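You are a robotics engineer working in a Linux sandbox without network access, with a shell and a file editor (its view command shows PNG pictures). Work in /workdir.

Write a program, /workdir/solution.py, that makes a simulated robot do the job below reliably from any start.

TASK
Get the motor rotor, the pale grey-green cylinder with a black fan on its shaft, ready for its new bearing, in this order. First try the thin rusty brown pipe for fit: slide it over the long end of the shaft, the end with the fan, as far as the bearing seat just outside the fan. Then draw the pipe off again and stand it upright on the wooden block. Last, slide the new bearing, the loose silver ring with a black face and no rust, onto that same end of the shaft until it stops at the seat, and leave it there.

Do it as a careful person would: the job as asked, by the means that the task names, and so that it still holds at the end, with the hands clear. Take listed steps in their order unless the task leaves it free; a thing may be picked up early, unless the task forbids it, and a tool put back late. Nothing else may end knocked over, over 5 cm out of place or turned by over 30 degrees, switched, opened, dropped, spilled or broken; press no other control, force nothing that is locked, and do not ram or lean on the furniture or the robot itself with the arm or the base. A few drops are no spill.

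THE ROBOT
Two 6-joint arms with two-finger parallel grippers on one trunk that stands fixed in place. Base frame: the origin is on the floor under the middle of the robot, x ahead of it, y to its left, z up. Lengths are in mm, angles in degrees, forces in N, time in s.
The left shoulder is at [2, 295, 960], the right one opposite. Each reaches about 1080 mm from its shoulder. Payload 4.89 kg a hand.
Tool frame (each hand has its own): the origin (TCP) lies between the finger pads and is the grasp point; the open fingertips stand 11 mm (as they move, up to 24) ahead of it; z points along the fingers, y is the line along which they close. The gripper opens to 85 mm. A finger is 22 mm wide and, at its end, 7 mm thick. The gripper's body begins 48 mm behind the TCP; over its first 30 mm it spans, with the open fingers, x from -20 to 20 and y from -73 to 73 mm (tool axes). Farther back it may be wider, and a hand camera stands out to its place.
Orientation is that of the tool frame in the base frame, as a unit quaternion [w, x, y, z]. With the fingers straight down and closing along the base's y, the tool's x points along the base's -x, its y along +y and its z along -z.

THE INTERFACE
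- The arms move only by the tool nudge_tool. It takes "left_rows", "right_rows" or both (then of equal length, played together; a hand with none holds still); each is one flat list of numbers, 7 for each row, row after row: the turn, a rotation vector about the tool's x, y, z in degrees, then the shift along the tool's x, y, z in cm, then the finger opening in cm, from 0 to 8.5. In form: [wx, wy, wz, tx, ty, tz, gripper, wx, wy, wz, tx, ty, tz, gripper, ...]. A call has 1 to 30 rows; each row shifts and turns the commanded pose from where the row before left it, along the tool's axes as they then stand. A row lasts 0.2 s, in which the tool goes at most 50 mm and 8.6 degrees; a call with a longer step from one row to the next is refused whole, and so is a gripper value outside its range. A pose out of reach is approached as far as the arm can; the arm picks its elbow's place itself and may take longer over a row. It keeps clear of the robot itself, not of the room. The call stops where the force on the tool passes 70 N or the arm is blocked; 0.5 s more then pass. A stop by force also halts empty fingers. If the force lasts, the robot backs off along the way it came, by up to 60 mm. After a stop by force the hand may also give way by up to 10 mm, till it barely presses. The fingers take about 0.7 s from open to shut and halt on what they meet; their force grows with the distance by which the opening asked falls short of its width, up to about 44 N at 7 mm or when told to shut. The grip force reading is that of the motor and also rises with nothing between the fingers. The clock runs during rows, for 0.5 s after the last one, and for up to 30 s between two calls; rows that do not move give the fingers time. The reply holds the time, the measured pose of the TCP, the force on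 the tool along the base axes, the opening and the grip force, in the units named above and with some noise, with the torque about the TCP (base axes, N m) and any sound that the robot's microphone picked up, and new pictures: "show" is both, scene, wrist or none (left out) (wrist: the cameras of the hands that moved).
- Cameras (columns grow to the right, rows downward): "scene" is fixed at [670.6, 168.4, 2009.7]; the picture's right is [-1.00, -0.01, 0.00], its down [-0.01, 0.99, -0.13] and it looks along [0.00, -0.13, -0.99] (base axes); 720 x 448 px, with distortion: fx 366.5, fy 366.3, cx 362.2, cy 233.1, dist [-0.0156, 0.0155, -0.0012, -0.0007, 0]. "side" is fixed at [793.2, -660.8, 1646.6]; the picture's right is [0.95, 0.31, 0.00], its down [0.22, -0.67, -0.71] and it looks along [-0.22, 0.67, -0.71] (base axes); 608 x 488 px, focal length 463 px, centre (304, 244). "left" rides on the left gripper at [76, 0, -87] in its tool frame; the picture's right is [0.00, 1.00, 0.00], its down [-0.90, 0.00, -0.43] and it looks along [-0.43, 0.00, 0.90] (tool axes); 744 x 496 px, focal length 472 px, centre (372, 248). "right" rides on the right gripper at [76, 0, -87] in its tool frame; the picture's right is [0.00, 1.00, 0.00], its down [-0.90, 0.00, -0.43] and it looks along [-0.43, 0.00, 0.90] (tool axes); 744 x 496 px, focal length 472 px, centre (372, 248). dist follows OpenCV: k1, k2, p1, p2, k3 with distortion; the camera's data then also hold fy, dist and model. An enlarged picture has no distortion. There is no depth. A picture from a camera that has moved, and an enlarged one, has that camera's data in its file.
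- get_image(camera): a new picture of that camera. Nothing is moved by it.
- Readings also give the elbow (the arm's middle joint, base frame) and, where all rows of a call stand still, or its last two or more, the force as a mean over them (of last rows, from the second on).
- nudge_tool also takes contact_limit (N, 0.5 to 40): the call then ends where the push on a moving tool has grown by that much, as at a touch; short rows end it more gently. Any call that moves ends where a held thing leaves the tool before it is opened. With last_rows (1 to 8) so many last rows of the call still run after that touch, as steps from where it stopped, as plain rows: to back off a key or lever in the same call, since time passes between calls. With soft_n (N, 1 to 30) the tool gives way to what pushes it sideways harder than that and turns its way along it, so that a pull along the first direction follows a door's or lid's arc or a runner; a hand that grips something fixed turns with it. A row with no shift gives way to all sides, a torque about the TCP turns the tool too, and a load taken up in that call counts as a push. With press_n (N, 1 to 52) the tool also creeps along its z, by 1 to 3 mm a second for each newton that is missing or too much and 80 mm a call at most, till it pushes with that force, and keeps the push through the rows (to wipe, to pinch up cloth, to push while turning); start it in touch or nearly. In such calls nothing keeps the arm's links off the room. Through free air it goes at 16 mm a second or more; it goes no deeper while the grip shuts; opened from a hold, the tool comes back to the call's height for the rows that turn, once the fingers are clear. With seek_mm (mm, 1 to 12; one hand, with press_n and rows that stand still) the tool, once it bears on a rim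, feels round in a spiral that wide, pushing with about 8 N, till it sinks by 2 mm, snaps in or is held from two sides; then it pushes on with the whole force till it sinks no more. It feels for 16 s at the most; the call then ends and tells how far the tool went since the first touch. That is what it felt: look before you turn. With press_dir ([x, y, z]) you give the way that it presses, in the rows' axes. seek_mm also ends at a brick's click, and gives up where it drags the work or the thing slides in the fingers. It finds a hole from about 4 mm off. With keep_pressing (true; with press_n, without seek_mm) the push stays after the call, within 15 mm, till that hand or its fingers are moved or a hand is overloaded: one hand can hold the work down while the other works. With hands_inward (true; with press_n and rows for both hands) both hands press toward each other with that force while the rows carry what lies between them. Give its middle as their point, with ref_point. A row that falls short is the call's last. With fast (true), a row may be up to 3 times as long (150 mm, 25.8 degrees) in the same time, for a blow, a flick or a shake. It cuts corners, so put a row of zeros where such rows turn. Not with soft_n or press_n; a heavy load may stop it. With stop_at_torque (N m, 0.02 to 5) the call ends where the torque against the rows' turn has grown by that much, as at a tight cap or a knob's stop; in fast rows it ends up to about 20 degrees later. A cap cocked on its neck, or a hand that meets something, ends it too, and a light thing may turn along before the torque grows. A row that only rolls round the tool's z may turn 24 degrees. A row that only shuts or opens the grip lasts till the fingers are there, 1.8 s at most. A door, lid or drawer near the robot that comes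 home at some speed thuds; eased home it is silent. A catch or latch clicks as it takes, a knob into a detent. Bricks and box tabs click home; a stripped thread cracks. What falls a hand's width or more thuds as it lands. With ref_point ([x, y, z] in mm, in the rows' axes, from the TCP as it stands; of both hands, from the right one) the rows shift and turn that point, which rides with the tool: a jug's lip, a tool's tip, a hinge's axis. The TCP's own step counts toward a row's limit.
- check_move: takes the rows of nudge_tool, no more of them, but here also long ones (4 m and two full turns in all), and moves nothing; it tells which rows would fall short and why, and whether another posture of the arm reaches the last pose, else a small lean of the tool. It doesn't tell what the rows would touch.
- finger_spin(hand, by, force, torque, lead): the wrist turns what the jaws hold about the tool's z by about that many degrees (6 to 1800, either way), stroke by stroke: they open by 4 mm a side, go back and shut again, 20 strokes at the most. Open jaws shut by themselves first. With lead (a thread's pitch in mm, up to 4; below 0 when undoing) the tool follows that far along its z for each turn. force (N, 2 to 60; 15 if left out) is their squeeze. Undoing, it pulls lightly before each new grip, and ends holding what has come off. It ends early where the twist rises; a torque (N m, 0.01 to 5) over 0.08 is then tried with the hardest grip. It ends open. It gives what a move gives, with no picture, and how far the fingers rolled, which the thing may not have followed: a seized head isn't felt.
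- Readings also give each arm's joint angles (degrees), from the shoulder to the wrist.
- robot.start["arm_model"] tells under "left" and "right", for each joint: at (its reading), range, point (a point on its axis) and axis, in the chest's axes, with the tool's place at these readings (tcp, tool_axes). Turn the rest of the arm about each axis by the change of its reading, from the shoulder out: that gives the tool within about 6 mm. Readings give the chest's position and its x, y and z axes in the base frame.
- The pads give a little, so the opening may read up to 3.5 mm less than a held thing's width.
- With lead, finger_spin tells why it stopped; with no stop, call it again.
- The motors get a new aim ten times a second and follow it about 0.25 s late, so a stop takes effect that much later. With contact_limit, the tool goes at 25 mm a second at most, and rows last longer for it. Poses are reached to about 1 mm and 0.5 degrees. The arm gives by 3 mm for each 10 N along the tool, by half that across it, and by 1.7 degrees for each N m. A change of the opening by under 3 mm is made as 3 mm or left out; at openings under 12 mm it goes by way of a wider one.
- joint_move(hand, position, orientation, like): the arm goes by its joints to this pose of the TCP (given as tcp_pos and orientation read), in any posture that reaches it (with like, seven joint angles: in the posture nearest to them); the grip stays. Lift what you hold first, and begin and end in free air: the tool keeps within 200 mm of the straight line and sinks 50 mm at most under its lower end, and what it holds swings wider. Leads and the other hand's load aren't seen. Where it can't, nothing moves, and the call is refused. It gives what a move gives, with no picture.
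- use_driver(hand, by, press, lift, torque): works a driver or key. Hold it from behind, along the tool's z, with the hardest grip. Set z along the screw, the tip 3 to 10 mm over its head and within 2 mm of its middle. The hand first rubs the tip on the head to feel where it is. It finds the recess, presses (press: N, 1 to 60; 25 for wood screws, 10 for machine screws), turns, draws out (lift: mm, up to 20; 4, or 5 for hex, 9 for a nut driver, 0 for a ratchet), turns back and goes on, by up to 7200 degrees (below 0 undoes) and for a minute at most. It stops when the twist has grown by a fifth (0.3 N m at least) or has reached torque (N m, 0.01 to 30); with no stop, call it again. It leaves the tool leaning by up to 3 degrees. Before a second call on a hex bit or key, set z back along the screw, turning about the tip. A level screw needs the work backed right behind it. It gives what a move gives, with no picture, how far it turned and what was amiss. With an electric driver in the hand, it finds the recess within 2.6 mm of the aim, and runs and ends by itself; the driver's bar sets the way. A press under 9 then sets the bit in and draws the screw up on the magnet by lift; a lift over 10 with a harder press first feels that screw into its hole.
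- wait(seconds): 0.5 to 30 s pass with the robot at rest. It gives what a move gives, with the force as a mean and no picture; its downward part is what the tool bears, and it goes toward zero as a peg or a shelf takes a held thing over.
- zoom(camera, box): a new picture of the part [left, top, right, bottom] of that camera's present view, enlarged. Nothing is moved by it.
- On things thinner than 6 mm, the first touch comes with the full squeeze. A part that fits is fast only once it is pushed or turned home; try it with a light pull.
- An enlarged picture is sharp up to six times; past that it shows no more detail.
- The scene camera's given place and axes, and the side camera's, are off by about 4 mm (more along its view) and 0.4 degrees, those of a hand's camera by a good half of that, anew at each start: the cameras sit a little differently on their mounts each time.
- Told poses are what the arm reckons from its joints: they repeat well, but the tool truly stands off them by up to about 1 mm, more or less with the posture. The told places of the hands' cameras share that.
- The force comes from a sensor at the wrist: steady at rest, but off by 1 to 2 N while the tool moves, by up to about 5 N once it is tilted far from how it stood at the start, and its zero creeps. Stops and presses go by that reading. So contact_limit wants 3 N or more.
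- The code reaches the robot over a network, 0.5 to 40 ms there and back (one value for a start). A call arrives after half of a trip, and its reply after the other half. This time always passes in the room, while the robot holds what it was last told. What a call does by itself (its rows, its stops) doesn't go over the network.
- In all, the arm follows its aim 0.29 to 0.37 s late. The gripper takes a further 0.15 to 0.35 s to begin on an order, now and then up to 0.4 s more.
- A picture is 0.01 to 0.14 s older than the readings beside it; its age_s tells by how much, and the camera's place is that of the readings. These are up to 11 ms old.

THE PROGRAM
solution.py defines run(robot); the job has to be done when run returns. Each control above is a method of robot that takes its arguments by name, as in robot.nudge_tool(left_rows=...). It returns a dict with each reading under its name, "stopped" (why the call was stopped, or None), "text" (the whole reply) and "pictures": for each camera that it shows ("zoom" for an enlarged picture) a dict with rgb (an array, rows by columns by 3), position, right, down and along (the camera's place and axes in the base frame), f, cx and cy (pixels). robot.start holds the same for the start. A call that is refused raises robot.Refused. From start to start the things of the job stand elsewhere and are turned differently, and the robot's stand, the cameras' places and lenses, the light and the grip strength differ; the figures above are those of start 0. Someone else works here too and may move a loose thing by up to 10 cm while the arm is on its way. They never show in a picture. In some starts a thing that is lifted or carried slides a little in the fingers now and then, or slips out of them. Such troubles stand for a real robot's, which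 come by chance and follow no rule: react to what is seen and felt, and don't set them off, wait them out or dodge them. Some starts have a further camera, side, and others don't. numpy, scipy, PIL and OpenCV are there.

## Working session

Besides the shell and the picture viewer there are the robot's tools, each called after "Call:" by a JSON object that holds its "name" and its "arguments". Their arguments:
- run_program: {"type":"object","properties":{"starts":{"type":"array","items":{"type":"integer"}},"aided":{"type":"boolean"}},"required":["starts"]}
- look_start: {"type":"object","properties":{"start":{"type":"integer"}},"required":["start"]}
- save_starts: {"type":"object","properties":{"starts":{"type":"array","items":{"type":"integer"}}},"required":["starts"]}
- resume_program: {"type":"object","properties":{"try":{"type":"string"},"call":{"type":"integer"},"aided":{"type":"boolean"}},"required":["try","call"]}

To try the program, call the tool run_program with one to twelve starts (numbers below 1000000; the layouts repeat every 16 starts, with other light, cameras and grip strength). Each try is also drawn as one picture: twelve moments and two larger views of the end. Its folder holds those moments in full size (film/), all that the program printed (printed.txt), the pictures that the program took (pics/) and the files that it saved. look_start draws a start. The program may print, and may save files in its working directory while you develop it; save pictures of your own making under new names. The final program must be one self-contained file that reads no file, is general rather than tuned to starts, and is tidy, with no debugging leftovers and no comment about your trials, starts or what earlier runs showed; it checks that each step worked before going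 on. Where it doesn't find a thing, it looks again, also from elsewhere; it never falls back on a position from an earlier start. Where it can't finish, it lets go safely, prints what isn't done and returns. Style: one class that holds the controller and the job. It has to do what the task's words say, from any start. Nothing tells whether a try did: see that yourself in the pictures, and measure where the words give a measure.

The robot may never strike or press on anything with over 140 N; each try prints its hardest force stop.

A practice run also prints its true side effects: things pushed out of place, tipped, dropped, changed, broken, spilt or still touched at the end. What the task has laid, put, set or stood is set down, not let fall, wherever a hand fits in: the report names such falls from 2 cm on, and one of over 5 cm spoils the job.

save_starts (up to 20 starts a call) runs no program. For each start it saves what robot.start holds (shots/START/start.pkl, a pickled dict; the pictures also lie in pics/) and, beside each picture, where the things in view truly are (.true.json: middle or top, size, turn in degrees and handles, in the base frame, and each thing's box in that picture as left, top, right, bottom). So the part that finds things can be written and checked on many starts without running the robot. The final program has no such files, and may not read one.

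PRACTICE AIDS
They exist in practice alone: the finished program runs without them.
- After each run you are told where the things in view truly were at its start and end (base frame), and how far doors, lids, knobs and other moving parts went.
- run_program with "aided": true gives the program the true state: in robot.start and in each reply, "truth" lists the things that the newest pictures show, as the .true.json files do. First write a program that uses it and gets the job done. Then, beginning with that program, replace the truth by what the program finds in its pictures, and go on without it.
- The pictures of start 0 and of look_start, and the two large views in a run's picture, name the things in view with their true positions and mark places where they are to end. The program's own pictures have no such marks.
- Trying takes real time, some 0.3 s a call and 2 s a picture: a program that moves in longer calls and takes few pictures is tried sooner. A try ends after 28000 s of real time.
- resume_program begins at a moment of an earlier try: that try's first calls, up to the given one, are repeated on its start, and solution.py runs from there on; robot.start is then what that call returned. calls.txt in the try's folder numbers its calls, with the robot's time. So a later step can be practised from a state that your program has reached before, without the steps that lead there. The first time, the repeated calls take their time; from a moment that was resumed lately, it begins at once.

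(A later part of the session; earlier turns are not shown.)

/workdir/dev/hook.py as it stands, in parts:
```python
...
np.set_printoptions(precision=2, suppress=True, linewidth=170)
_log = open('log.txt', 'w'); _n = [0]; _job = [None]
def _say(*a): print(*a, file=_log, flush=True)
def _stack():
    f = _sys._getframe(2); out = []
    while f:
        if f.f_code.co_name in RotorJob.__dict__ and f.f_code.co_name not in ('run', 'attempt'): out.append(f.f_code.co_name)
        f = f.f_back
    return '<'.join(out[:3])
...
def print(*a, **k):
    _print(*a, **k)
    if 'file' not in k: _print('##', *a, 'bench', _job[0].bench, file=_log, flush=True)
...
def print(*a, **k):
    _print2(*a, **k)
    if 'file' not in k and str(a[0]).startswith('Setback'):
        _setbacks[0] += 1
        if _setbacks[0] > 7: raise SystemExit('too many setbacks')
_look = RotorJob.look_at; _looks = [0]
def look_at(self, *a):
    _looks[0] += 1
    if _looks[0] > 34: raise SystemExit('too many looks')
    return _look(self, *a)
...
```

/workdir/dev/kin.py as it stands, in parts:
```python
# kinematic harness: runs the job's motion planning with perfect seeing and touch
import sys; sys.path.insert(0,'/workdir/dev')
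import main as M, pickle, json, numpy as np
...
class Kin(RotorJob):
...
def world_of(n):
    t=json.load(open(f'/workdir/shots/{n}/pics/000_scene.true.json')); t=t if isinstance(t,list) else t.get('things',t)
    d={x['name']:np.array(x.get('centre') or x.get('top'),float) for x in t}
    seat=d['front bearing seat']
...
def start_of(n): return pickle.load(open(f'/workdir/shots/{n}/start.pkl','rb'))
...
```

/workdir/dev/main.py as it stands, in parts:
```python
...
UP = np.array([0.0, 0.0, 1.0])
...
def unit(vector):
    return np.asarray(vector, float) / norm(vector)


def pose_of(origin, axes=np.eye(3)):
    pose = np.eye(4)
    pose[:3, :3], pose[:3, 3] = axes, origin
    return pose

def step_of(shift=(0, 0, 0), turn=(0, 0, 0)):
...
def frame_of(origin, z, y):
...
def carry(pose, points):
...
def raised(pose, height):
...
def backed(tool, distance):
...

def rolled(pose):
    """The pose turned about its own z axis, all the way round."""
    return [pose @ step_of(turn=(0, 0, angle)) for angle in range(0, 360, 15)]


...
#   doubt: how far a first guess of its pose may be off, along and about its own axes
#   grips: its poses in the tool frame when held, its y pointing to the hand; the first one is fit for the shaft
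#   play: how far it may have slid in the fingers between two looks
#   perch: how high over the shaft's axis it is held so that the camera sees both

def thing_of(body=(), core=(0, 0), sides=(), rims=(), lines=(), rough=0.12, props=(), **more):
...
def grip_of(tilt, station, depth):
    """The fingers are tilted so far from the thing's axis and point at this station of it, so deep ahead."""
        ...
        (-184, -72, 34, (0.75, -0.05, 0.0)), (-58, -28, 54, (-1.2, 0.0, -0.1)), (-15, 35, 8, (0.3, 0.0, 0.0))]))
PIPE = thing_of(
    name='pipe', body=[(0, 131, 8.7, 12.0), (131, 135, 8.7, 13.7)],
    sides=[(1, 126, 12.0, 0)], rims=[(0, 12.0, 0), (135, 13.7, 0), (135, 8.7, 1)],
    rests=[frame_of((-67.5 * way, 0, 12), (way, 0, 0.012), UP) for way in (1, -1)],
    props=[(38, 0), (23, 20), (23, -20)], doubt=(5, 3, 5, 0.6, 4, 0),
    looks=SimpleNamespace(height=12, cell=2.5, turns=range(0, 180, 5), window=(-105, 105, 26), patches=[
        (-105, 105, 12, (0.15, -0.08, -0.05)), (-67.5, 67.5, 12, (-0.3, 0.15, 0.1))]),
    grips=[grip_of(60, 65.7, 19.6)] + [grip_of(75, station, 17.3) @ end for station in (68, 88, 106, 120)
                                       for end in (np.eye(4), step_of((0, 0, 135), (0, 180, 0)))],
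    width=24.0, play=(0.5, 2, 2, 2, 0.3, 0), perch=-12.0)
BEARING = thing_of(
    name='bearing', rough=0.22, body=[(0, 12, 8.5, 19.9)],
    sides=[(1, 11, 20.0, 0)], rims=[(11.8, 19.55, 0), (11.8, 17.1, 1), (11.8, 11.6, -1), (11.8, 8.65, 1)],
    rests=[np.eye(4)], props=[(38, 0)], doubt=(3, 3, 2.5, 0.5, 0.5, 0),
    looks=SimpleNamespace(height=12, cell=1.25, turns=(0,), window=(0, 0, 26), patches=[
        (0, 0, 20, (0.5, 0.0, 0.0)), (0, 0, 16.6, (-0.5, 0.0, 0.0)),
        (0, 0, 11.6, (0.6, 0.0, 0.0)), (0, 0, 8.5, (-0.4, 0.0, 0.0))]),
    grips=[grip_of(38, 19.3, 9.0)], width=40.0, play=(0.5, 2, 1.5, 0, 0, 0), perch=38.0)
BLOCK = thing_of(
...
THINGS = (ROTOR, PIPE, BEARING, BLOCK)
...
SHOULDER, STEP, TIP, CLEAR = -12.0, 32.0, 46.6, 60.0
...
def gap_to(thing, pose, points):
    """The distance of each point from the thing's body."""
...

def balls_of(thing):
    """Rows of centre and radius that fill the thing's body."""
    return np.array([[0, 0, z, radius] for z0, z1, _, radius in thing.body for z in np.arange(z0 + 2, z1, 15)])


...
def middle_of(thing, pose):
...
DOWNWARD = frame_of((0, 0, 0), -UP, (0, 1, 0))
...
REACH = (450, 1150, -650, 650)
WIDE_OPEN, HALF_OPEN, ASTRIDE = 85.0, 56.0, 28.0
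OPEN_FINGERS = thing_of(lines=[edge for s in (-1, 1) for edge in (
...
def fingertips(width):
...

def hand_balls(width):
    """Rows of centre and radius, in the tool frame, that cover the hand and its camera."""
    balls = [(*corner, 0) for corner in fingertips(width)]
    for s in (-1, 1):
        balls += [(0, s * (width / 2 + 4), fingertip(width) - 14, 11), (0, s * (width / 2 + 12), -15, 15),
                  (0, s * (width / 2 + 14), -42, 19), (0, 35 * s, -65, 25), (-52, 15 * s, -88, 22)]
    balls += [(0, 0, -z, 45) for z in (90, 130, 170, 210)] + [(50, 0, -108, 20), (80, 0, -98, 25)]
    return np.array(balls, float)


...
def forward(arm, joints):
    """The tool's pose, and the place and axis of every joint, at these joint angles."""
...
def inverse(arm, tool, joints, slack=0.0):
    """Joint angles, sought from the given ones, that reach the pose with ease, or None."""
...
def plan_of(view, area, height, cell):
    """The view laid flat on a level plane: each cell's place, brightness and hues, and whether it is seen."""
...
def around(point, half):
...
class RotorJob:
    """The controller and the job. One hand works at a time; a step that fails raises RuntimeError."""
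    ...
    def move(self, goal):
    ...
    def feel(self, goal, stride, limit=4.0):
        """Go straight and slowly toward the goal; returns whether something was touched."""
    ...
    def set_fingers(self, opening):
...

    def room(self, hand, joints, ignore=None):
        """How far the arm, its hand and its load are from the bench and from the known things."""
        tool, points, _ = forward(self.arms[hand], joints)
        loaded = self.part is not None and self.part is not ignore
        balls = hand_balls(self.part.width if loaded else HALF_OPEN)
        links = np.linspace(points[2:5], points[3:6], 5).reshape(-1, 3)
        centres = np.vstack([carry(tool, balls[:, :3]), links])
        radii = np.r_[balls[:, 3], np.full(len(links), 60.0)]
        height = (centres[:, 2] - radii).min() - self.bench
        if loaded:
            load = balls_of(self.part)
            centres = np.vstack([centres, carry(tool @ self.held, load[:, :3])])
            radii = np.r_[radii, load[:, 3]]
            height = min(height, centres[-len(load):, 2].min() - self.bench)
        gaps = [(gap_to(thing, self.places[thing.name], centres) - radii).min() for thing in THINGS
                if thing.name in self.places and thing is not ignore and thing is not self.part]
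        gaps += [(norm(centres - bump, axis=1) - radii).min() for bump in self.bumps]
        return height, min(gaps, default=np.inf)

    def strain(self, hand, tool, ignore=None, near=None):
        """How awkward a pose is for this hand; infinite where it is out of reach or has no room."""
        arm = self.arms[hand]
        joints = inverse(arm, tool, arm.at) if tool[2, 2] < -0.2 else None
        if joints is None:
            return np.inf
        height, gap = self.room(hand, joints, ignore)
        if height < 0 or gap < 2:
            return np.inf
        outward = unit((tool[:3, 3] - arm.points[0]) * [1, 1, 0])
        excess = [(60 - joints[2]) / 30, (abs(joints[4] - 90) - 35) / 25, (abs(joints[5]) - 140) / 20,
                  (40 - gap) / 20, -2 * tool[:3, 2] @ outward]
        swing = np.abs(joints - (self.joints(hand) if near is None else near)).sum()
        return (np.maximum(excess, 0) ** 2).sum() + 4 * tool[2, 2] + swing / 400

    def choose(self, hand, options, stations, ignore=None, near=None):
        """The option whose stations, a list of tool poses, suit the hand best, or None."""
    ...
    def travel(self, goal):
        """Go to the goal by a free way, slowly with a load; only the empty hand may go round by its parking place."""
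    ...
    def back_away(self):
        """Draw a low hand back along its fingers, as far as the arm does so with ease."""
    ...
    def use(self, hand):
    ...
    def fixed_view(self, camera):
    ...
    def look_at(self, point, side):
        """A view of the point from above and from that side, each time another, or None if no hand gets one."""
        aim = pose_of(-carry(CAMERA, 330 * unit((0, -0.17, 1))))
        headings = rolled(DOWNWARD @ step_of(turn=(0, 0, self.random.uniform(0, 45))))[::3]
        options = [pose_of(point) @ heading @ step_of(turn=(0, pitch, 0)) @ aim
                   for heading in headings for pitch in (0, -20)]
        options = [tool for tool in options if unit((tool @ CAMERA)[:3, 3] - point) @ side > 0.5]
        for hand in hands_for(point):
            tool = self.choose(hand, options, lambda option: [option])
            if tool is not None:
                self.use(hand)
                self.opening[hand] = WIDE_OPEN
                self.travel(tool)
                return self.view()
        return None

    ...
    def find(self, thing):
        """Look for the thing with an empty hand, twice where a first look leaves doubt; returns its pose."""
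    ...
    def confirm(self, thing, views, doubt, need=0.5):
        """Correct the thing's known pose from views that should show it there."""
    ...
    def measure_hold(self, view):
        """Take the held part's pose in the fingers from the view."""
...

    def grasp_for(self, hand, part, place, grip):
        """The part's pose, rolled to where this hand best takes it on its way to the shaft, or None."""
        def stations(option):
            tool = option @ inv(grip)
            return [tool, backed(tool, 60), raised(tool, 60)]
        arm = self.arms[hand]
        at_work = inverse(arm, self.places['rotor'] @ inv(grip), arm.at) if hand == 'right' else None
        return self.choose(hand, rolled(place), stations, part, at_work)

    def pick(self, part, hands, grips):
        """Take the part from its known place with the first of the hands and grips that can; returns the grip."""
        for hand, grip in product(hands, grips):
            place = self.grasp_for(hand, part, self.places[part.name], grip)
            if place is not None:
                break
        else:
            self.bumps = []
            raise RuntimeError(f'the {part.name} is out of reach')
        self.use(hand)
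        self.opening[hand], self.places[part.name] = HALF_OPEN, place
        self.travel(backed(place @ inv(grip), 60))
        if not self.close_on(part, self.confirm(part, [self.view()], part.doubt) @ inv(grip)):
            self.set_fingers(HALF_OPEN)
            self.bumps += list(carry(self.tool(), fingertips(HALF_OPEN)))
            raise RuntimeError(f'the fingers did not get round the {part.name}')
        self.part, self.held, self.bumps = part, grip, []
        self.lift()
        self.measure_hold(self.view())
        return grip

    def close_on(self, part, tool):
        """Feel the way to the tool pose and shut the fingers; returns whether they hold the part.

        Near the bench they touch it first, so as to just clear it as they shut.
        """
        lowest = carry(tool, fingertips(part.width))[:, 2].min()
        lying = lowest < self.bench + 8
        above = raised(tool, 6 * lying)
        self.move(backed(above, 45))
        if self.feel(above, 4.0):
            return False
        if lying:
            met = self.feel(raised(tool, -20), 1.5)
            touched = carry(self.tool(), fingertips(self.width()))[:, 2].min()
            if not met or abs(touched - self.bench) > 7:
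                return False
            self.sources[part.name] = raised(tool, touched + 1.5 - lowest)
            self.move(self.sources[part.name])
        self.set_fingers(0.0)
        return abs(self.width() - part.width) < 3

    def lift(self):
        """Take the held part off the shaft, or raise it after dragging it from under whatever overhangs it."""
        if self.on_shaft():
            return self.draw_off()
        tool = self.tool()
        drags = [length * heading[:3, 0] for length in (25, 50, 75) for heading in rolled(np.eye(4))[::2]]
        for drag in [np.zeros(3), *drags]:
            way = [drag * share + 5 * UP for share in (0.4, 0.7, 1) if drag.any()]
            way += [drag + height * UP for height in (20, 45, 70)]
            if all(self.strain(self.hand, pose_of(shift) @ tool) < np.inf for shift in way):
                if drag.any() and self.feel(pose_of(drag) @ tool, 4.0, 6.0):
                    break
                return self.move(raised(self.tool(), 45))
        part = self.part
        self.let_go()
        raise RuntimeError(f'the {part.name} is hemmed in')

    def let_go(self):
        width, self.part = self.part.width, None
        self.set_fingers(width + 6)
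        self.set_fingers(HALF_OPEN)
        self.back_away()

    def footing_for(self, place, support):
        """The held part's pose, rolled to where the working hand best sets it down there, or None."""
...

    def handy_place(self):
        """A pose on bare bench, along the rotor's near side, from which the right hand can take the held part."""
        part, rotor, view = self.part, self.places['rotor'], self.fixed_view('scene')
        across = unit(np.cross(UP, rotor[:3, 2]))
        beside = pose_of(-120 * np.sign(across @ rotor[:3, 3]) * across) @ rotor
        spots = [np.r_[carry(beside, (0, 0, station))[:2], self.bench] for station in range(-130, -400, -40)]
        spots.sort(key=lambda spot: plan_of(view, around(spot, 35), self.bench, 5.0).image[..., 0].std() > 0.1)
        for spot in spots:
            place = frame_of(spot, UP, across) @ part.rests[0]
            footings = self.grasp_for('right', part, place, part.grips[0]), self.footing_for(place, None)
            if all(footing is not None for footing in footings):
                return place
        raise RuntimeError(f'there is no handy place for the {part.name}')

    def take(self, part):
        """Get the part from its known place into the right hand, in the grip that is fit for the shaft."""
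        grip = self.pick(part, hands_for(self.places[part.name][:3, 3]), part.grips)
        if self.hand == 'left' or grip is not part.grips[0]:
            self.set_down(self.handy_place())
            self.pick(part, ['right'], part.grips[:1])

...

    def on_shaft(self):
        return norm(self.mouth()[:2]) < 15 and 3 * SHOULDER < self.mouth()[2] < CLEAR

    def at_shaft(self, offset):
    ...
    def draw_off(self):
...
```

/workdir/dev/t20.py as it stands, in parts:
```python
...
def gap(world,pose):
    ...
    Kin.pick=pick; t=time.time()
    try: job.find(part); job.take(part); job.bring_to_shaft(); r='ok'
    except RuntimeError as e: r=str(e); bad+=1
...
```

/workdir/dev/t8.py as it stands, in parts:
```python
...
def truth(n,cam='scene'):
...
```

```bash
cd /workdir; cat > dev/t21.py <<'E'
from kin import *
def why(n,part,x,y,yaw,grips=None):
    w=world_of(n); seat=w['rotor'][:3,3]*[1,1,0]+[0,0,860]
    if part is BEARING: w['pipe']=pose_of(seat+[-107,-115,38])
    w[part.name]=step_of(seat+[x,y,0],(0,0,yaw-90))@part.rests[0]
    job=Kin(start_of(n),w); job.places=dict(w); job.hand='right'; arm=job.arms['right']; B=hand_balls(HALF_OPEN); print('case',n,part.name,x,y,yaw,'seat',seat)
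    for gi,g in enumerate(grips or part.grips):
        best=[]
        for ri,o in enumerate(rolled(w[part.name])):
            t=o@inv(g)
            if t[2,2]>-0.2: continue
            worst=(1e9,)
            for si,tt in enumerate([t,backed(t,60),raised(t,60)]):
                c=carry(tt,B[:,:3])
                for th in THINGS:
                    if th is part: continue
                    d=gap_to(th,w[th.name],c)-B[:,3]; worst=min(worst,(round(d.min(),1),si,th.name,int(d.argmin())))
                d=c[:,2]-B[:,3]-860+2; worst=min(worst,(round(d.min(),1),si,'bench',int(d.argmin()))) if d.min()<2 else worst
            ik=[inverse(arm,tt,arm.at) is not None for tt in [t,backed(t,60),raised(t,60)]]
            best.append((worst,ri*15,''.join('yn'[not k] for k in ik)))
        best.sort(reverse=True); print('  ',gi,best[0],next((b for b in best if b[2]=='yyy'),None))
if __name__=='__main__':
    for i,b in enumerate(hand_balls(HALF_OPEN)): print(i,b,end='; ')
    print()
    why(2,PIPE,-52,39,0); why(12,PIPE,-34,-110,-4); why(8,PIPE,59,-140,0)
    for a in ((7,-16,-24),(0,-43,-51),(8,-43,12),(2,-28,-40),(6,-29,-113),(12,-43,59),(8,-53,76),(15,-48,-26),(7,-41,152)): why(a[0],BEARING,a[1],a[2],0)
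E
cd dev; OMP_NUM_THREADS=1 python3 t21.py | sed 's/np.float64//g'
```

```text
0 [-11.  -35.   20.2   0. ]; 1 [-11.   35.   20.2   0. ]; 2 [ 11.  -35.   20.2   0. ]; 3 [11.  35.  20.2  0. ]; 4 [  0.  -32.    6.2  11. ]; 5 [  0. -40. -15.  15.]; 6 [  0. -42. -42.  19.]; 7 [  0. -35. -65.  25.]; 8 [-52. -15. -88.  22.]; 9 [ 0.  32.   6.2 11. ]; 10 [  0.  40. -15.  15.]; 11 [  0.  42. -42.  19.]; 12 [  0.  35. -65.  25.]; 13 [-52.  15. -88.  22.]; 14 [  0.   0. -90.  45.]; 15 [   0.    0. -130.   45.]; 16 [   0.    0. -170.   45.]; 17 [   0.    0. -210.   45.]; 18 [  50.    0. -108.   20.]; 19 [ 80.   0. -98.  25.]; 
case 2 pipe -52 39 0 seat [ 790. -185.  860.]
   0 (((-11.0), 0, 'rotor', 4), 30, 'yyy') (((-11.0), 0, 'rotor', 4), 30, 'yyy')
   1 (((-13.8), 0, 'bench', 3), 45, 'yyy') (((-13.8), 0, 'bench', 3), 45, 'yyy')
   2 (((-15.0), 0, 'rotor', 10), 45, 'yyy') (((-15.0), 0, 'rotor', 10), 45, 'yyy')
   3 (((-3.3), 0, 'rotor', 5), 15, 'yyy') (((-3.3), 0, 'rotor', 5), 15, 'yyy')
   4 (((-14.3), 0, 'bench', 2), 45, 'yyy') (((-14.3), 0, 'bench', 2), 45, 'yyy')
   5 (((-0.3), 0, 'rotor', 5), 15, 'yyy') (((-0.3), 0, 'rotor', 5), 15, 'yyy')
   6 (((-14.1), 0, 'rotor', 10), 30, 'yyy') (((-14.1), 0, 'rotor', 10), 30, 'yyy')
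   7 (((1.1), 0, 'bench', 3), 15, 'yyy') (((1.1), 0, 'bench', 3), 15, 'yyy')
   8 (((-13.4), 0, 'rotor', 10), 30, 'yyy') (((-13.4), 0, 'rotor', 10), 30, 'yyy')
case 12 pipe -34 -110 -4 seat [ 840. -235.  860.]
   0 (((-10.0), 0, 'block', 9), 330, 'yny') (((-11.0), 0, 'block', 9), 345, 'yyy')
   1 (((-10.8), 0, 'block', 9), 330, 'ynn') (((-11.0), 0, 'block', 9), 345, 'yyy')
   2 (((-10.9), 0, 'block', 4), 330, 'nnn') (((-11.0), 0, 'block', 4), 345, 'yyy')
   3 (((-10.6), 0, 'block', 9), 330, 'ynn') (((-11.0), 0, 'block', 9), 345, 'yyy')
   4 (((-11.0), 0, 'block', 4), 345, 'yyy') (((-11.0), 0, 'block', 4), 345, 'yyy')
   5 (((-10.4), 0, 'block', 9), 330, 'ynn') (((-11.0), 0, 'block', 9), 345, 'yyy')
   6 (((-8.1), 0, 'bench', 2), 30, 'yyy') (((-8.1), 0, 'bench', 2), 30, 'yyy')
   7 (((-7.5), 0, 'block', 9), 330, 'ynn') (((-7.9), 0, 'block', 9), 345, 'yyy')
   8 (((-8.3), 0, 'bench', 2), 30, 'yyy') (((-8.3), 0, 'bench', 2), 30, 'yyy')
case 8 pipe 59 -140 0 seat [ 890. -235.  860.]
   0 (((54.2), 0, 'block', 10), 0, 'ynn') (((0.1), 0, 'bench', 3), 15, 'yyy')
   1 (((54.3), 0, 'block', 10), 0, 'ynn') (((0.5), 0, 'bench', 3), 15, 'yyy')
   2 (((36.3), 0, 'rotor', 19), 0, 'ynn') (((0.2), 0, 'bench', 2), 15, 'yyy')
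   3 (((54.8), 0, 'block', 10), 0, 'ynn') (((0.7), 0, 'bench', 3), 15, 'yyy')
   4 (((26.4), 0, 'rotor', 19), 0, 'nnn') (((-0.0), 0, 'bench', 2), 15, 'yyy')
   5 (((59.2), 0, 'block', 10), 0, 'ynn') (((0.9), 0, 'bench', 3), 15, 'yyy')
   6 (((10.4), 0, 'rotor', 19), 0, 'nnn') (((-0.2), 0, 'bench', 2), 15, 'yyy')
   7 (((65.3), 0, 'block', 10), 0, 'ynn') (((1.1), 0, 'bench', 3), 15, 'yyy')
   8 (((-0.1), 0, 'rotor', 19), 0, 'nnn') (((-7.9), 0, 'rotor', 19), 15, 'yyy')
case 7 bearing -16 -24 0 seat [ 790. -185.  860.]
   0 (((3.0), 0, 'rotor', 14), 270, 'yyy') (((3.0), 0, 'rotor', 14), 270, 'yyy')
case 0 bearing -43 -51 0 seat [ 840. -185.  860.]
   0 (((-6.5), 0, 'block', 9), 120, 'yyy') (((-6.5), 0, 'block', 9), 120, 'yyy')
case 8 bearing -43 12 0 seat [ 890. -235.  860.]
   0 (((-0.3), 2, 'rotor', 4), 210, 'yyy') (((-0.3), 2, 'rotor', 4), 210, 'yyy')
case 2 bearing -28 -40 0 seat [ 790. -185.  860.]
   0 (((-2.9), 2, 'rotor', 9), 270, 'yyy') (((-2.9), 2, 'rotor', 9), 270, 'yyy')
case 6 bearing -29 -113 0 seat [ 840. -235.  860.]
   0 (((5.5), 0, 'block', 2), 0, 'nnn') (((-14.8), 0, 'block', 10), 135, 'yyy')
case 12 bearing -43 59 0 seat [ 840. -235.  860.]
   0 (((-3.8), 2, 'rotor', 9), 165, 'yyy') (((-3.8), 2, 'rotor', 9), 165, 'yyy')
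case 8 bearing -53 76 0 seat [ 890. -235.  860.]
   0 (((0.0), 2, 'rotor', 3), 165, 'yyy') (((0.0), 2, 'rotor', 3), 165, 'yyy')
case 15 bearing -48 -26 0 seat [ 840. -185.  860.]
   0 (((-5.8), 0, 'block', 10), 165, 'yyy') (((-5.8), 0, 'block', 10), 165, 'yyy')
case 7 bearing -41 152 0 seat [ 790. -185.  860.]
   0 (((1.5), 0, 'rotor', 4), 180, 'yyy') (((1.5), 0, 'rotor', 4), 180, 'yyy')
```

```bash
cd /workdir; cat > /tmp/edlib.py <<'E'
s=open('/workdir/dev/main.py').read()
def rep(a,b,n=1):
    global s
    assert s.count(a)==n,(s.count(a),a)
    s=s.replace(a,b)
def between(a,b,new):
    global s
    i=s.index(a); j=s.index(b,i); s=s[:i]+new+s[j:]
def save(): open('/workdir/dev/main.py','w').write(s)
E
cp /tmp/edlib.py dev/edlib.py; cat > /tmp/ed.py <<'E'
import sys; sys.path.insert(0,'/workdir/dev')
from edlib import *
rep('''def rolled(pose):
    """The pose turned about its own z axis, all the way round."""
    return [pose @ step_of(turn=(0, 0, angle)) for angle in range(0, 360, 15)]''','''def rolled(pose, step=15):
    """The pose turned about its own z axis, all the way round."""
    return [pose @ step_of(turn=(0, 0, angle)) for angle in np.arange(0, 360, step)]''')
rep("rolled(DOWNWARD @ step_of(turn=(0, 0, self.random.uniform(0, 45))))[::3]","rolled(DOWNWARD @ step_of(turn=(0, 0, self.random.uniform(0, 45))), 45)")
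rep("""the first one is fit for the shaft
""","""the first one is fit for the shaft
#   pinches: further grips, good only for dragging it
""")
rep("PIPE = thing_of(","END_FOR_END = (np.eye(4), step_of((0, 0, 135), (0, 180, 0)))\nPIPE = thing_of(")
between("    grips=[grip_of(60, 65.7","    width=24.0",'''    grips=[grip_of(60, 65.7, 19.6) @ end for end in END_FOR_END],
    pinches=[grip_of(75, station, 17.3) @ end for station in (70, 95, 115, 130) for end in END_FOR_END],
''')
rep("    grips=[grip_of(38, 19.3, 9.0)], width=40.0,","    grips=[grip_of(38, 19.3, 9.0)], pinches=[grip_of(tilt, 5, 19.0) for tilt in (15, -15, -35)],\n    width=40.0,")
rep("WIDE_OPEN, HALF_OPEN, ASTRIDE = 85.0, 56.0, 28.0","WIDE_OPEN, ASTRIDE, LEEWAY = 85.0, 28.0, 14.0  # finger openings, and how much wider they are than a part")
rep('''        loaded = self.part is not None and self.part is not ignore
        balls = hand_balls(self.part.width if loaded else HALF_OPEN)
''','''        loaded = self.part is not None and self.part is not ignore
        if loaded:
            balls = hand_balls(self.part.width)
        else:
            balls = hand_balls(self.opening[hand] if ignore is None else ignore.width + LEEWAY)
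''')
rep("if height < 0 or gap < 2:","if height < -1 or gap < 1:")
between("    def grasp_for(self","    def close_on(self",'''    def overhung(self, part, place):
        """Whether another thing is in the way of lifting the part from this pose, unless it is on the shaft."""
        balls = np.vstack([np.c_[carry(raised(place, height), balls_of(part)[:, :3]), balls_of(part)[:, 3]]
                           for height in (20, 45, 70)])
        return self.gap(balls, [part]) < 1 and not self.on_shaft(place)

    def grasp_for(self, part, place, hands, grips, rise=45):
        """The first hand and grip with reach and room for the part at this pose, and the pose rolled to suit."""
        for hand, grip in product(hands, grips) if not (rise and self.overhung(part, place)) else ():
            arm = self.arms[hand]
            at_work = inverse(arm, self.places['rotor'] @ inv(grip), arm.at) if hand == 'right' else None
            tool = self.choose(hand, [pose @ inv(grip) for pose in rolled(place, 7.5)],
                               lambda tool: [tool, backed(tool, 60), raised(tool, rise)], part, at_work)
            if tool is not None:
                return hand, grip, tool @ grip
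        return None

    def grasp(self, part, hand, grip, place):
        """Look at the part from close by and shut the fingers on it."""
        self.use(hand)
        self.opening[hand], self.places[part.name] = part.width + LEEWAY, place
        self.travel(backed(place @ inv(grip), 60))
        if not self.close_on(part, self.confirm(part, [self.view()], part.doubt) @ inv(grip)):
            self.set_fingers(part.width + LEEWAY)
            self.bumps += [(*corner, 0) for corner in carry(self.tool(), fingertips(self.width()))]
            raise RuntimeError(f'the fingers did not get round the {part.name}')
        self.part, self.held = part, grip

''')
between("    def lift(self","    def let_go(self",'''    def drag_clear(self, part, hands):
        """Drag the part a little, toward the rotor's near side if it can, to where it can be lifted."""
        pinch = self.grasp_for(part, self.places[part.name], hands, part.grips + part.pinches, rise=0)
        if pinch is None:
            self.bumps = []
            raise RuntimeError(f'the {part.name} is out of reach')
        self.grasp(part, *pinch)
        tool, aim = self.tool(), self.beside_rotor(-130)[:3, 3]
        drags = [length * heading[:3, 0] for length in (25, 50, 80) for heading in rolled(np.eye(4), 30)]
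        for drag in sorted(drags, key=lambda drag: norm(drag) + 0.7 * norm(tool[:3, 3] + drag - aim)):
            way = [pose_of(drag * share + 3 * UP) @ tool for share in (0.4, 0.7, 1.0)]
            if (all(self.strain(self.hand, pose) < np.inf for pose in way)
                    and self.grasp_for(part, pose_of(drag) @ tool @ self.held, hands, part.grips)):
                self.feel(pose_of(drag) @ tool, 4.0, 6.0)
                break
        self.let_go()

    def pick(self, part, hands, grips):
        """Lift the part from its known place, or take it off the shaft."""
        for _ in range(3):
            plan = self.grasp_for(part, self.places[part.name], hands, grips)
            if plan is not None:
                break
            self.drag_clear(part, hands)
            self.find(part)
        else:
            raise RuntimeError(f'the {part.name} is hemmed in')
        self.grasp(part, *plan)
        self.bumps = []
        if self.on_shaft(self.places[part.name]):
            self.draw_off()
        else:
            self.move(raised(self.tool(), 45))
        self.measure_hold(self.view())
        return plan[1]

''')
rep("""        self.set_fingers(HALF_OPEN)
        self.back_away()""","""        self.set_fingers(width + LEEWAY)
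        self.back_away()""")
rep("""        if self.on_shaft():
            self.draw_off()
        source""","""        if self.on_shaft(self.places[self.part.name]):
            self.draw_off()
        source""")
rep('''    def on_shaft(self):
        return norm(self.mouth()[:2]) < 15 and 3 * SHOULDER < self.mouth()[2] < CLEAR
''','''    def on_shaft(self, place):
        mouth = carry(inv(self.places['rotor']), place[:3, 3])
        return norm(mouth[:2]) < 15 and 3 * SHOULDER < mouth[2] < CLEAR
''')
between("    def handy_place(self","    def take(self",'''    def beside_rotor(self, station):
        """A frame on the bench at the rotor's near side, its x along the shaft."""
        rotor = self.places['rotor']
        across = unit(np.cross(UP, rotor[:3, 2]))
        spot = carry(rotor, (0, 0, station)) - 125 * np.sign(across @ rotor[:3, 3]) * across
        return frame_of((*spot[:2], self.bench), UP, across)

    def handy_place(self):
        """A pose on bare bench beside the rotor, from which the right hand can take the held part."""
        part, view = self.part, self.fixed_view('scene')
        spots = [self.beside_rotor(station) for station in range(-130, -400, -40)]
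        spots.sort(key=lambda spot: plan_of(view, around(spot[:, 3], 35), self.bench, 5.0).image[..., 0].std() > 0.1)
        for place in (spot @ part.rests[0] for spot in spots):
            if self.grasp_for(part, place, ['right'], part.grips[:1]) and self.footing_for(place, None) is not None:
                return place
        raise RuntimeError(f'there is no handy place for the {part.name}')

''')
between("    def room(self","    def strain(self",'''    def gap(self, balls, ignore):
        """How far the balls, rows of centre and radius, are from the known things and from the bumps."""
        gaps = [gap_to(thing, self.places[thing.name], balls[:, :3]) for thing in THINGS
                if thing.name in self.places and all(thing is not other for other in ignore)]
        gaps += [norm(balls[:, :3] - bump, axis=1) for bump in self.bumps]
        return min(((gap - balls[:, 3]).min() for gap in gaps), default=np.inf)

    def room(self, hand, joints, ignore=None):
        """How far the arm, its hand and its load are from the bench and from the things on it."""
        tool, points, _ = forward(self.arms[hand], joints)
        links = np.c_[np.linspace(points[2:5], points[3:6], 5).reshape(-1, 3), np.full(15, 60.0)]
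        if self.part is None or self.part is ignore:
            width, load = self.opening[hand] if ignore is None else ignore.width + LEEWAY, np.zeros((0, 4))
        else:
            width, load = self.part.width, balls_of(self.part, tool @ self.held)
        balls = np.vstack([links, hand_balls(width, tool)])
        lowest = np.r_[balls[:, 2] - balls[:, 3], load[:, 2]].min()
        return lowest - self.bench, self.gap(np.vstack([balls, load]), [ignore, self.part])

''')
rep('''def balls_of(thing):
    """Rows of centre and radius that fill the thing's body."""
    return np.array([[0, 0, z, radius] for z0, z1, _, radius in thing.body for z in np.arange(z0 + 2, z1, 15)])''','''def balls_of(thing, pose):
    """Rows of centre and radius that fill the thing's body."""
    return np.array([(*carry(pose, (0, 0, z)), radius) for z0, z1, _, radius in thing.body
                     for z in np.arange(z0 + 2, z1, 15)])''')
rep('''def hand_balls(width):
    """Rows of centre and radius, in the tool frame, that cover the hand and its camera."""''','''def hand_balls(width, tool):
    """Rows of centre and radius that cover the hand and its camera."""''')
rep('''    return np.array(balls, float)''','''    return np.c_[carry(tool, np.array(balls)[:, :3]), np.array(balls)[:, 3]]''')
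rep('''        balls = np.vstack([np.c_[carry(raised(place, height), balls_of(part)[:, :3]), balls_of(part)[:, 3]]
                           for height in (20, 45, 70)])
''','''        balls = np.vstack([balls_of(part, raised(place, height)) for height in (20, 45, 70)])
''')
rep("self.bumps += [(*corner, 0) for corner in carry(self.tool(), fingertips(self.width()))]","self.bumps += list(carry(self.tool(), fingertips(self.width())))")
rep("        self.part, self.held = part, grip\n","        self.part, self.held = part, grip\n")
save()
s=open('/workdir/dev/t20.py').read()
i=s.index("    used=[]"); j=s.index("    try: job.find(part)")
s=s[:i]+"""    used=[]
    def grasp(s,p,h,g,place):
        used.append(h[0]+str([i for i,x in enumerate(p.grips+p.pinches) if x is g][0])+'@%d,%d'%tuple((middle_of(p,place)-seat)[:2])); RotorJob.grasp(s,p,h,g,place)
    Kin.grasp=grasp; t=time.time()
"""+s[j:]
open('/workdir/dev/t20.py','w').write(s)
E
python3 /tmp/ed.py; cd dev; (OMP_NUM_THREADS=1 timeout 560 python3 t20.py 1 40 p v > /tmp/a.txt &  OMP_NUM_THREADS=1 timeout 560 python3 t20.py 2 80 b > /tmp/b.txt; wait); grep -v "\['r0@[-0-9,]*'\] ok" /tmp/a.txt; cat /tmp/b.txt
```

```text
7 [  1. -61.] yaw 142 gap 1 ['r1@0,-60', 'r1@22,-73', 'r0@-124,128'] ok [] 4s
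13 [ -37. -206.] yaw -123 gap 1 ['r0@-36,-205', 'r0@-58,-218'] ok [] 1s
1 [-45. 164.] yaw -169 gap 1 ['r4@-45,164', 'r0@-88,139'] ok [] 5s
11 [-127.  -46.] yaw -84 gap 9 ['r6@-127,-46', 'r0@-127,-21'] ok [] 4s
7 [-57. 100.] yaw 0 gap 4 [] the pipe is out of reach [] 6s
1 [ -25. -130.] yaw 159 gap 1 ['r4@-24,-129', 'r0@-2,-117'] ok [] 4s
7 [ -42. -180.] yaw 166 gap 0 ['r3@-42,-179', 'r1@-17,-179', 'r0@-125,128'] ok [] 5s
12 [-52.  50.] yaw 0 gap 1 ['r6@-52,49', 'r1@-95,74', 'r0@-125,128'] ok [] 7s
8 [-47. 174.] yaw 5 gap 5 ['r5@-47,174', 'r1@-68,161', 'r0@-125,128'] ok [] 5s
2 [-52.  39.] yaw 0 gap 1 ['r6@-52,39', 'r1@-95,64', 'r0@-125,128'] ok [] 6s
9 [-31. -88.] yaw 18 gap 1 ['r7@-30,-87', 'r7@-30,-87', 'r7@-30,-87'] the pipe is hemmed in [] 17s
4 [  51. -196.] yaw 135 gap 85 ['r1@50,-196', 'r0@-125,128'] ok [] 2s
0 [-41. 159.] yaw 2 gap 1 ['r7@-41,159', 'r0@-84,134'] ok [] 7s
12 [-97. 178.] yaw -111 gap 0 ['r0@-97,177', 'r0@-109,156'] ok [] 1s
5 [119. -28.] yaw -15 gap 72 ['r0@119,-27', 'r0@97,-15'] ok [] 4s
8 [-95.  88.] yaw -65 gap 4 ['r0@-95,88', 'r0@-107,109'] ok [] 1s
12 [ -34. -110.] yaw -4 gap 1 [] the pipe is out of reach [] 10s
1 [ -31. -118.] yaw -8 gap 1 ['r8@-31,-118', 'r0@12,-93'] ok [] 9s
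2 [-26. -85.] yaw -10 gap 0 [] the pipe is out of reach [] 7s
10 [-113.   91.] yaw 112 gap 17 ['r1@-113,90', 'r0@-125,128'] ok [] 2s
0 [-88.  69.] yaw -21 gap 25 ['r1@-87,69', 'r0@-125,128'] ok [] 2s
12 [ 42. -40.] yaw -7 gap 1 ['r0@41,-39', 'r0@63,-27'] ok [] 2s
2 [-38. -12.] yaw 19 gap 1 [] the pipe is out of reach [] 8s
5 [ -20. -103.] yaw -16 gap 1 [] the pipe is out of reach [] 9s
bad 6 of 40
3 [106.  85.] yaw 2 gap 54 ['r2@106,85', 'r0@118,63'] there is no free way for the hand [] 9s
7 [-16. -24.] yaw -7 gap 27 ['r2@-15,-24', 'r2@-15,-24', 'r2@-15,-24'] the bearing is hemmed in [] 8s
0 [-43. -51.] yaw 14 gap 0 [] the bearing is out of reach [] 7s
4 [  8. -42.] yaw -131 gap 44 ['r0@7,-41', 'r0@7,-66'] ok ['IK fail travel<carry_level [ 846.7 -304.4  992.5]'] 7s
0 [ 33. 119.] yaw -11 gap 0 [] the bearing is out of reach [] 8s
6 [32.  5.] yaw 106 gap 0 [] the bearing is out of reach [] 8s
2 [-28. -40.] yaw -9 gap 17 [] the bearing is out of reach [] 7s
6 [ -29. -113.] yaw 10 gap 1 [] the bearing is out of reach [] 7s
12 [-43.  59.] yaw 7 gap 0 [] the bearing is out of reach [] 6s
8 [ 38. 143.] yaw -53 gap 0 [] the bearing is out of reach [] 10s
12 [112. 104.] yaw 5 gap 65 ['r1@111,104', 'r0@99,126'] ok ['IK fail travel<carry_level [ 938.9 -114.4  995.4]'] 12s
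9 [-37. 138.] yaw 14 gap 0 [] the bearing is out of reach [] 6s
13 [-44.  74.] yaw 163 gap 12 [] the bearing is out of reach [] 6s
11 [ 5. 63.] yaw -11 gap 0 [] the bearing is out of reach [] 7s
5 [ 35. 129.] yaw 3 gap 0 [] the bearing is out of reach [] 10s
6 [-20.   3.] yaw -124 gap 0 [] the bearing is out of reach [] 7s
15 [-48. -26.] yaw -5 gap 24 [] the bearing is out of reach [] 8s
6 [-26. 102.] yaw -7 gap 0 [] the bearing is out of reach [] 6s
2 [-16. -29.] yaw 78 gap 32 ['r2@-15,-29', 'r2@-15,-29', 'r2@-15,-29'] the bearing is hemmed in [] 4s
bad 17 of 80
```

```bash
cd /workdir; cat > /tmp/ed.py <<'E'
import sys; sys.path.insert(0,'/workdir/dev')
from edlib import *
rep('''        for drag in sorted(drags, key=lambda drag: norm(drag) + 0.7 * norm(tool[:3, 3] + drag - aim)):
''','''        drags.sort(key=lambda drag: norm(drag) + 0.7 * norm(tool[:3, 3] + drag - aim))
        for grip, drag in product(part.grips, drags):
''')
rep("@ tool @ self.held, hands, part.grips)):","@ tool @ self.held, hands, [grip])):")
save()
E
python3 /tmp/ed.py; cat > dev/inject.py <<'E'


# ---- fault injection (aided runs): opens the fingers at a random loaded row, a few times a start
_NAMES = {'pipe': 'steel drift pipe', 'bearing': 'new bearing'}
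_LIMITS.update(setbacks=14, looks=48)
class _Robot:
    def __init__(s, robot):
        s.r = robot; s.start = robot.start; s.Refused = robot.Refused
        s.rng = np.random.default_rng(int(robot.start['pictures']['left']['rgb'].sum()))
        s.left = dict(_DROPS); s.count = 0; s.due = None; s.watch = None; s.truth = {}
    def __getattr__(s, k): return getattr(s.r, k)
    def get_image(s, **k):
        r = s.r.get_image(**k); job = _job[0]
        for t in r.get('truth') or []:
            s.truth[t['name']] = t
            if s.watch and t['name'] == _NAMES[s.watch]:
                c = np.array(t['centre']) - job.places['rotor'][:3, 3] * [1, 1, 0] - [0, 0, 860]
                print('LIES', s.watch, c.round(), 'tilt', t.get('tilt'), 'yaw', t.get('yaw')); s.watch = None
        return r
    def nudge_tool(s, **k):
        job = _job[0]; rows = k.get('right_rows'); where = _stack()
        f = _sys._getframe(1); names = []
        while f: names.append(f.f_code.co_name); f = f.f_back
        if rows is None or job.part is None or 'drag_clear' in names:
            s.count, s.due = 0, None
            return s.r.nudge_tool(**k)
        n, name = len(rows) // 7, job.part.name
        weight = 0.3 if 'contact_limit' in k else 1.0
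        if s.due is None:
            span = (45 if 'stand_pipe' in names and 'take' in names else 105) if name == 'pipe' else 65
            s.due = s.rng.uniform(4, span) if s.left[name] > 0 else 1e9
        if s.count + n * weight < s.due:
            s.count += n * weight
            return s.r.nudge_tool(**k)
        at = max(int((s.due - s.count) / weight) - 1, 0); s.left[name] -= 1
        rows = list(rows[:7 * (at + 3)])
        for i in range(at, len(rows) // 7): rows[7 * i + 6] = (job.part.width + 8) / 10
        k['right_rows'] = rows; r = s.r.nudge_tool(**k); s.r.wait(seconds=1.0)
        r = s.r.nudge_tool(right_rows=[0.0] * 7); job.reading = r
        c = middle_of(job.part, job.tool() @ job.held) - job.places['rotor'][:3, 3] * [1, 1, 0] - [0, 0, 860]
        print('INJECT', name, where, f'row {at}/{n} at', c.round(), 'up %.2f' % (job.tool() @ job.held)[2, 2], 'width', job.width()); s.watch = name
        return r
_find = RotorJob.find
def find(self, thing):
    pose = _find(self, thing); t = self.robot.truth.get(_NAMES.get(thing.name))
    if t and norm(middle_of(thing, pose) - t['centre']) > 5: print('OFF', thing.name, (middle_of(thing, pose) - t['centre']).round())
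    return pose
RotorJob.find = find
_drag = RotorJob.drag_clear
def drag_clear(self, part, hands):
    a = middle_of(part, self.places[part.name]); _drag(self, part, hands); print('DRAGGED', (middle_of(part, self.places[part.name]) - a).round())
RotorJob.drag_clear = drag_clear
def run(robot):
    RotorJob(_Robot(robot)).run()
_DROPS = dict(pipe=2, bearing=2)
E
python3 - <<'E'
s=open('/workdir/dev/hook.py').read()
s=s.replace("_setbacks[0] > 7","_setbacks[0] > _LIMITS['setbacks']").replace("_looks[0] > 34","_looks[0] > _LIMITS['looks']").replace("_job = [None]","_job = [None]; _LIMITS = dict(setbacks=9, looks=40)")
open('/workdir/dev/hook.py','w').write(s)
E
cat > dev/mk.sh <<'E'
#!/bin/sh
cd /workdir
case "$1" in
final) cp dev/main.py solution.py;;
inject) cat dev/main.py dev/hook.py dev/inject.py > solution.py;;
*) cat dev/main.py dev/hook.py > solution.py;;
esac
python3 -m py_compile solution.py && wc -l solution.py
E
dev/mk.sh inject; python3 -m pyflakes dev/main.py 2>&1 | head; awk 'length>120' dev/main.py; grep -n "HALF_OPEN\|\.grip\b" dev/main.py; OMP_NUM_THREADS=1 python3 dev/kin.py 0 4 5 8 14
```

```text
1266 solution.py
python3.13: No module named pyflakes
0 ok t=138 pr n=86 high=32 top=93 from=[696.   1.] | bl n=56 high=0 top=45 from=[799. 443.] | br n=57 high=40 top=110 from=[715. -57.] []
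4 ok t=131 pr n=71 high=17 top=93 from=[696. -50.] | bl n=40 high=0 top=45 from=[671. 242.] | br n=55 high=39 top=110 from=[ 715. -107.] []
5 ok t=135 pr n=71 high=18 top=93 from=[746.  50.] | bl n=52 high=0 top=45 from=[785. 459.] | br n=55 high=34 top=111 from=[765.  -7.] []
8 ok t=137 pr n=70 high=17 top=93 from=[746. -49.] | bl n=64 high=0 top=45 from=[784. 487.] | br n=54 high=33 top=111 from=[ 765. -107.] []
14 ok t=138 pr n=85 high=32 top=93 from=[696.   1.] | bl n=56 high=0 top=45 from=[942. 399.] | br n=56 high=40 top=110 from=[715. -57.] []
```

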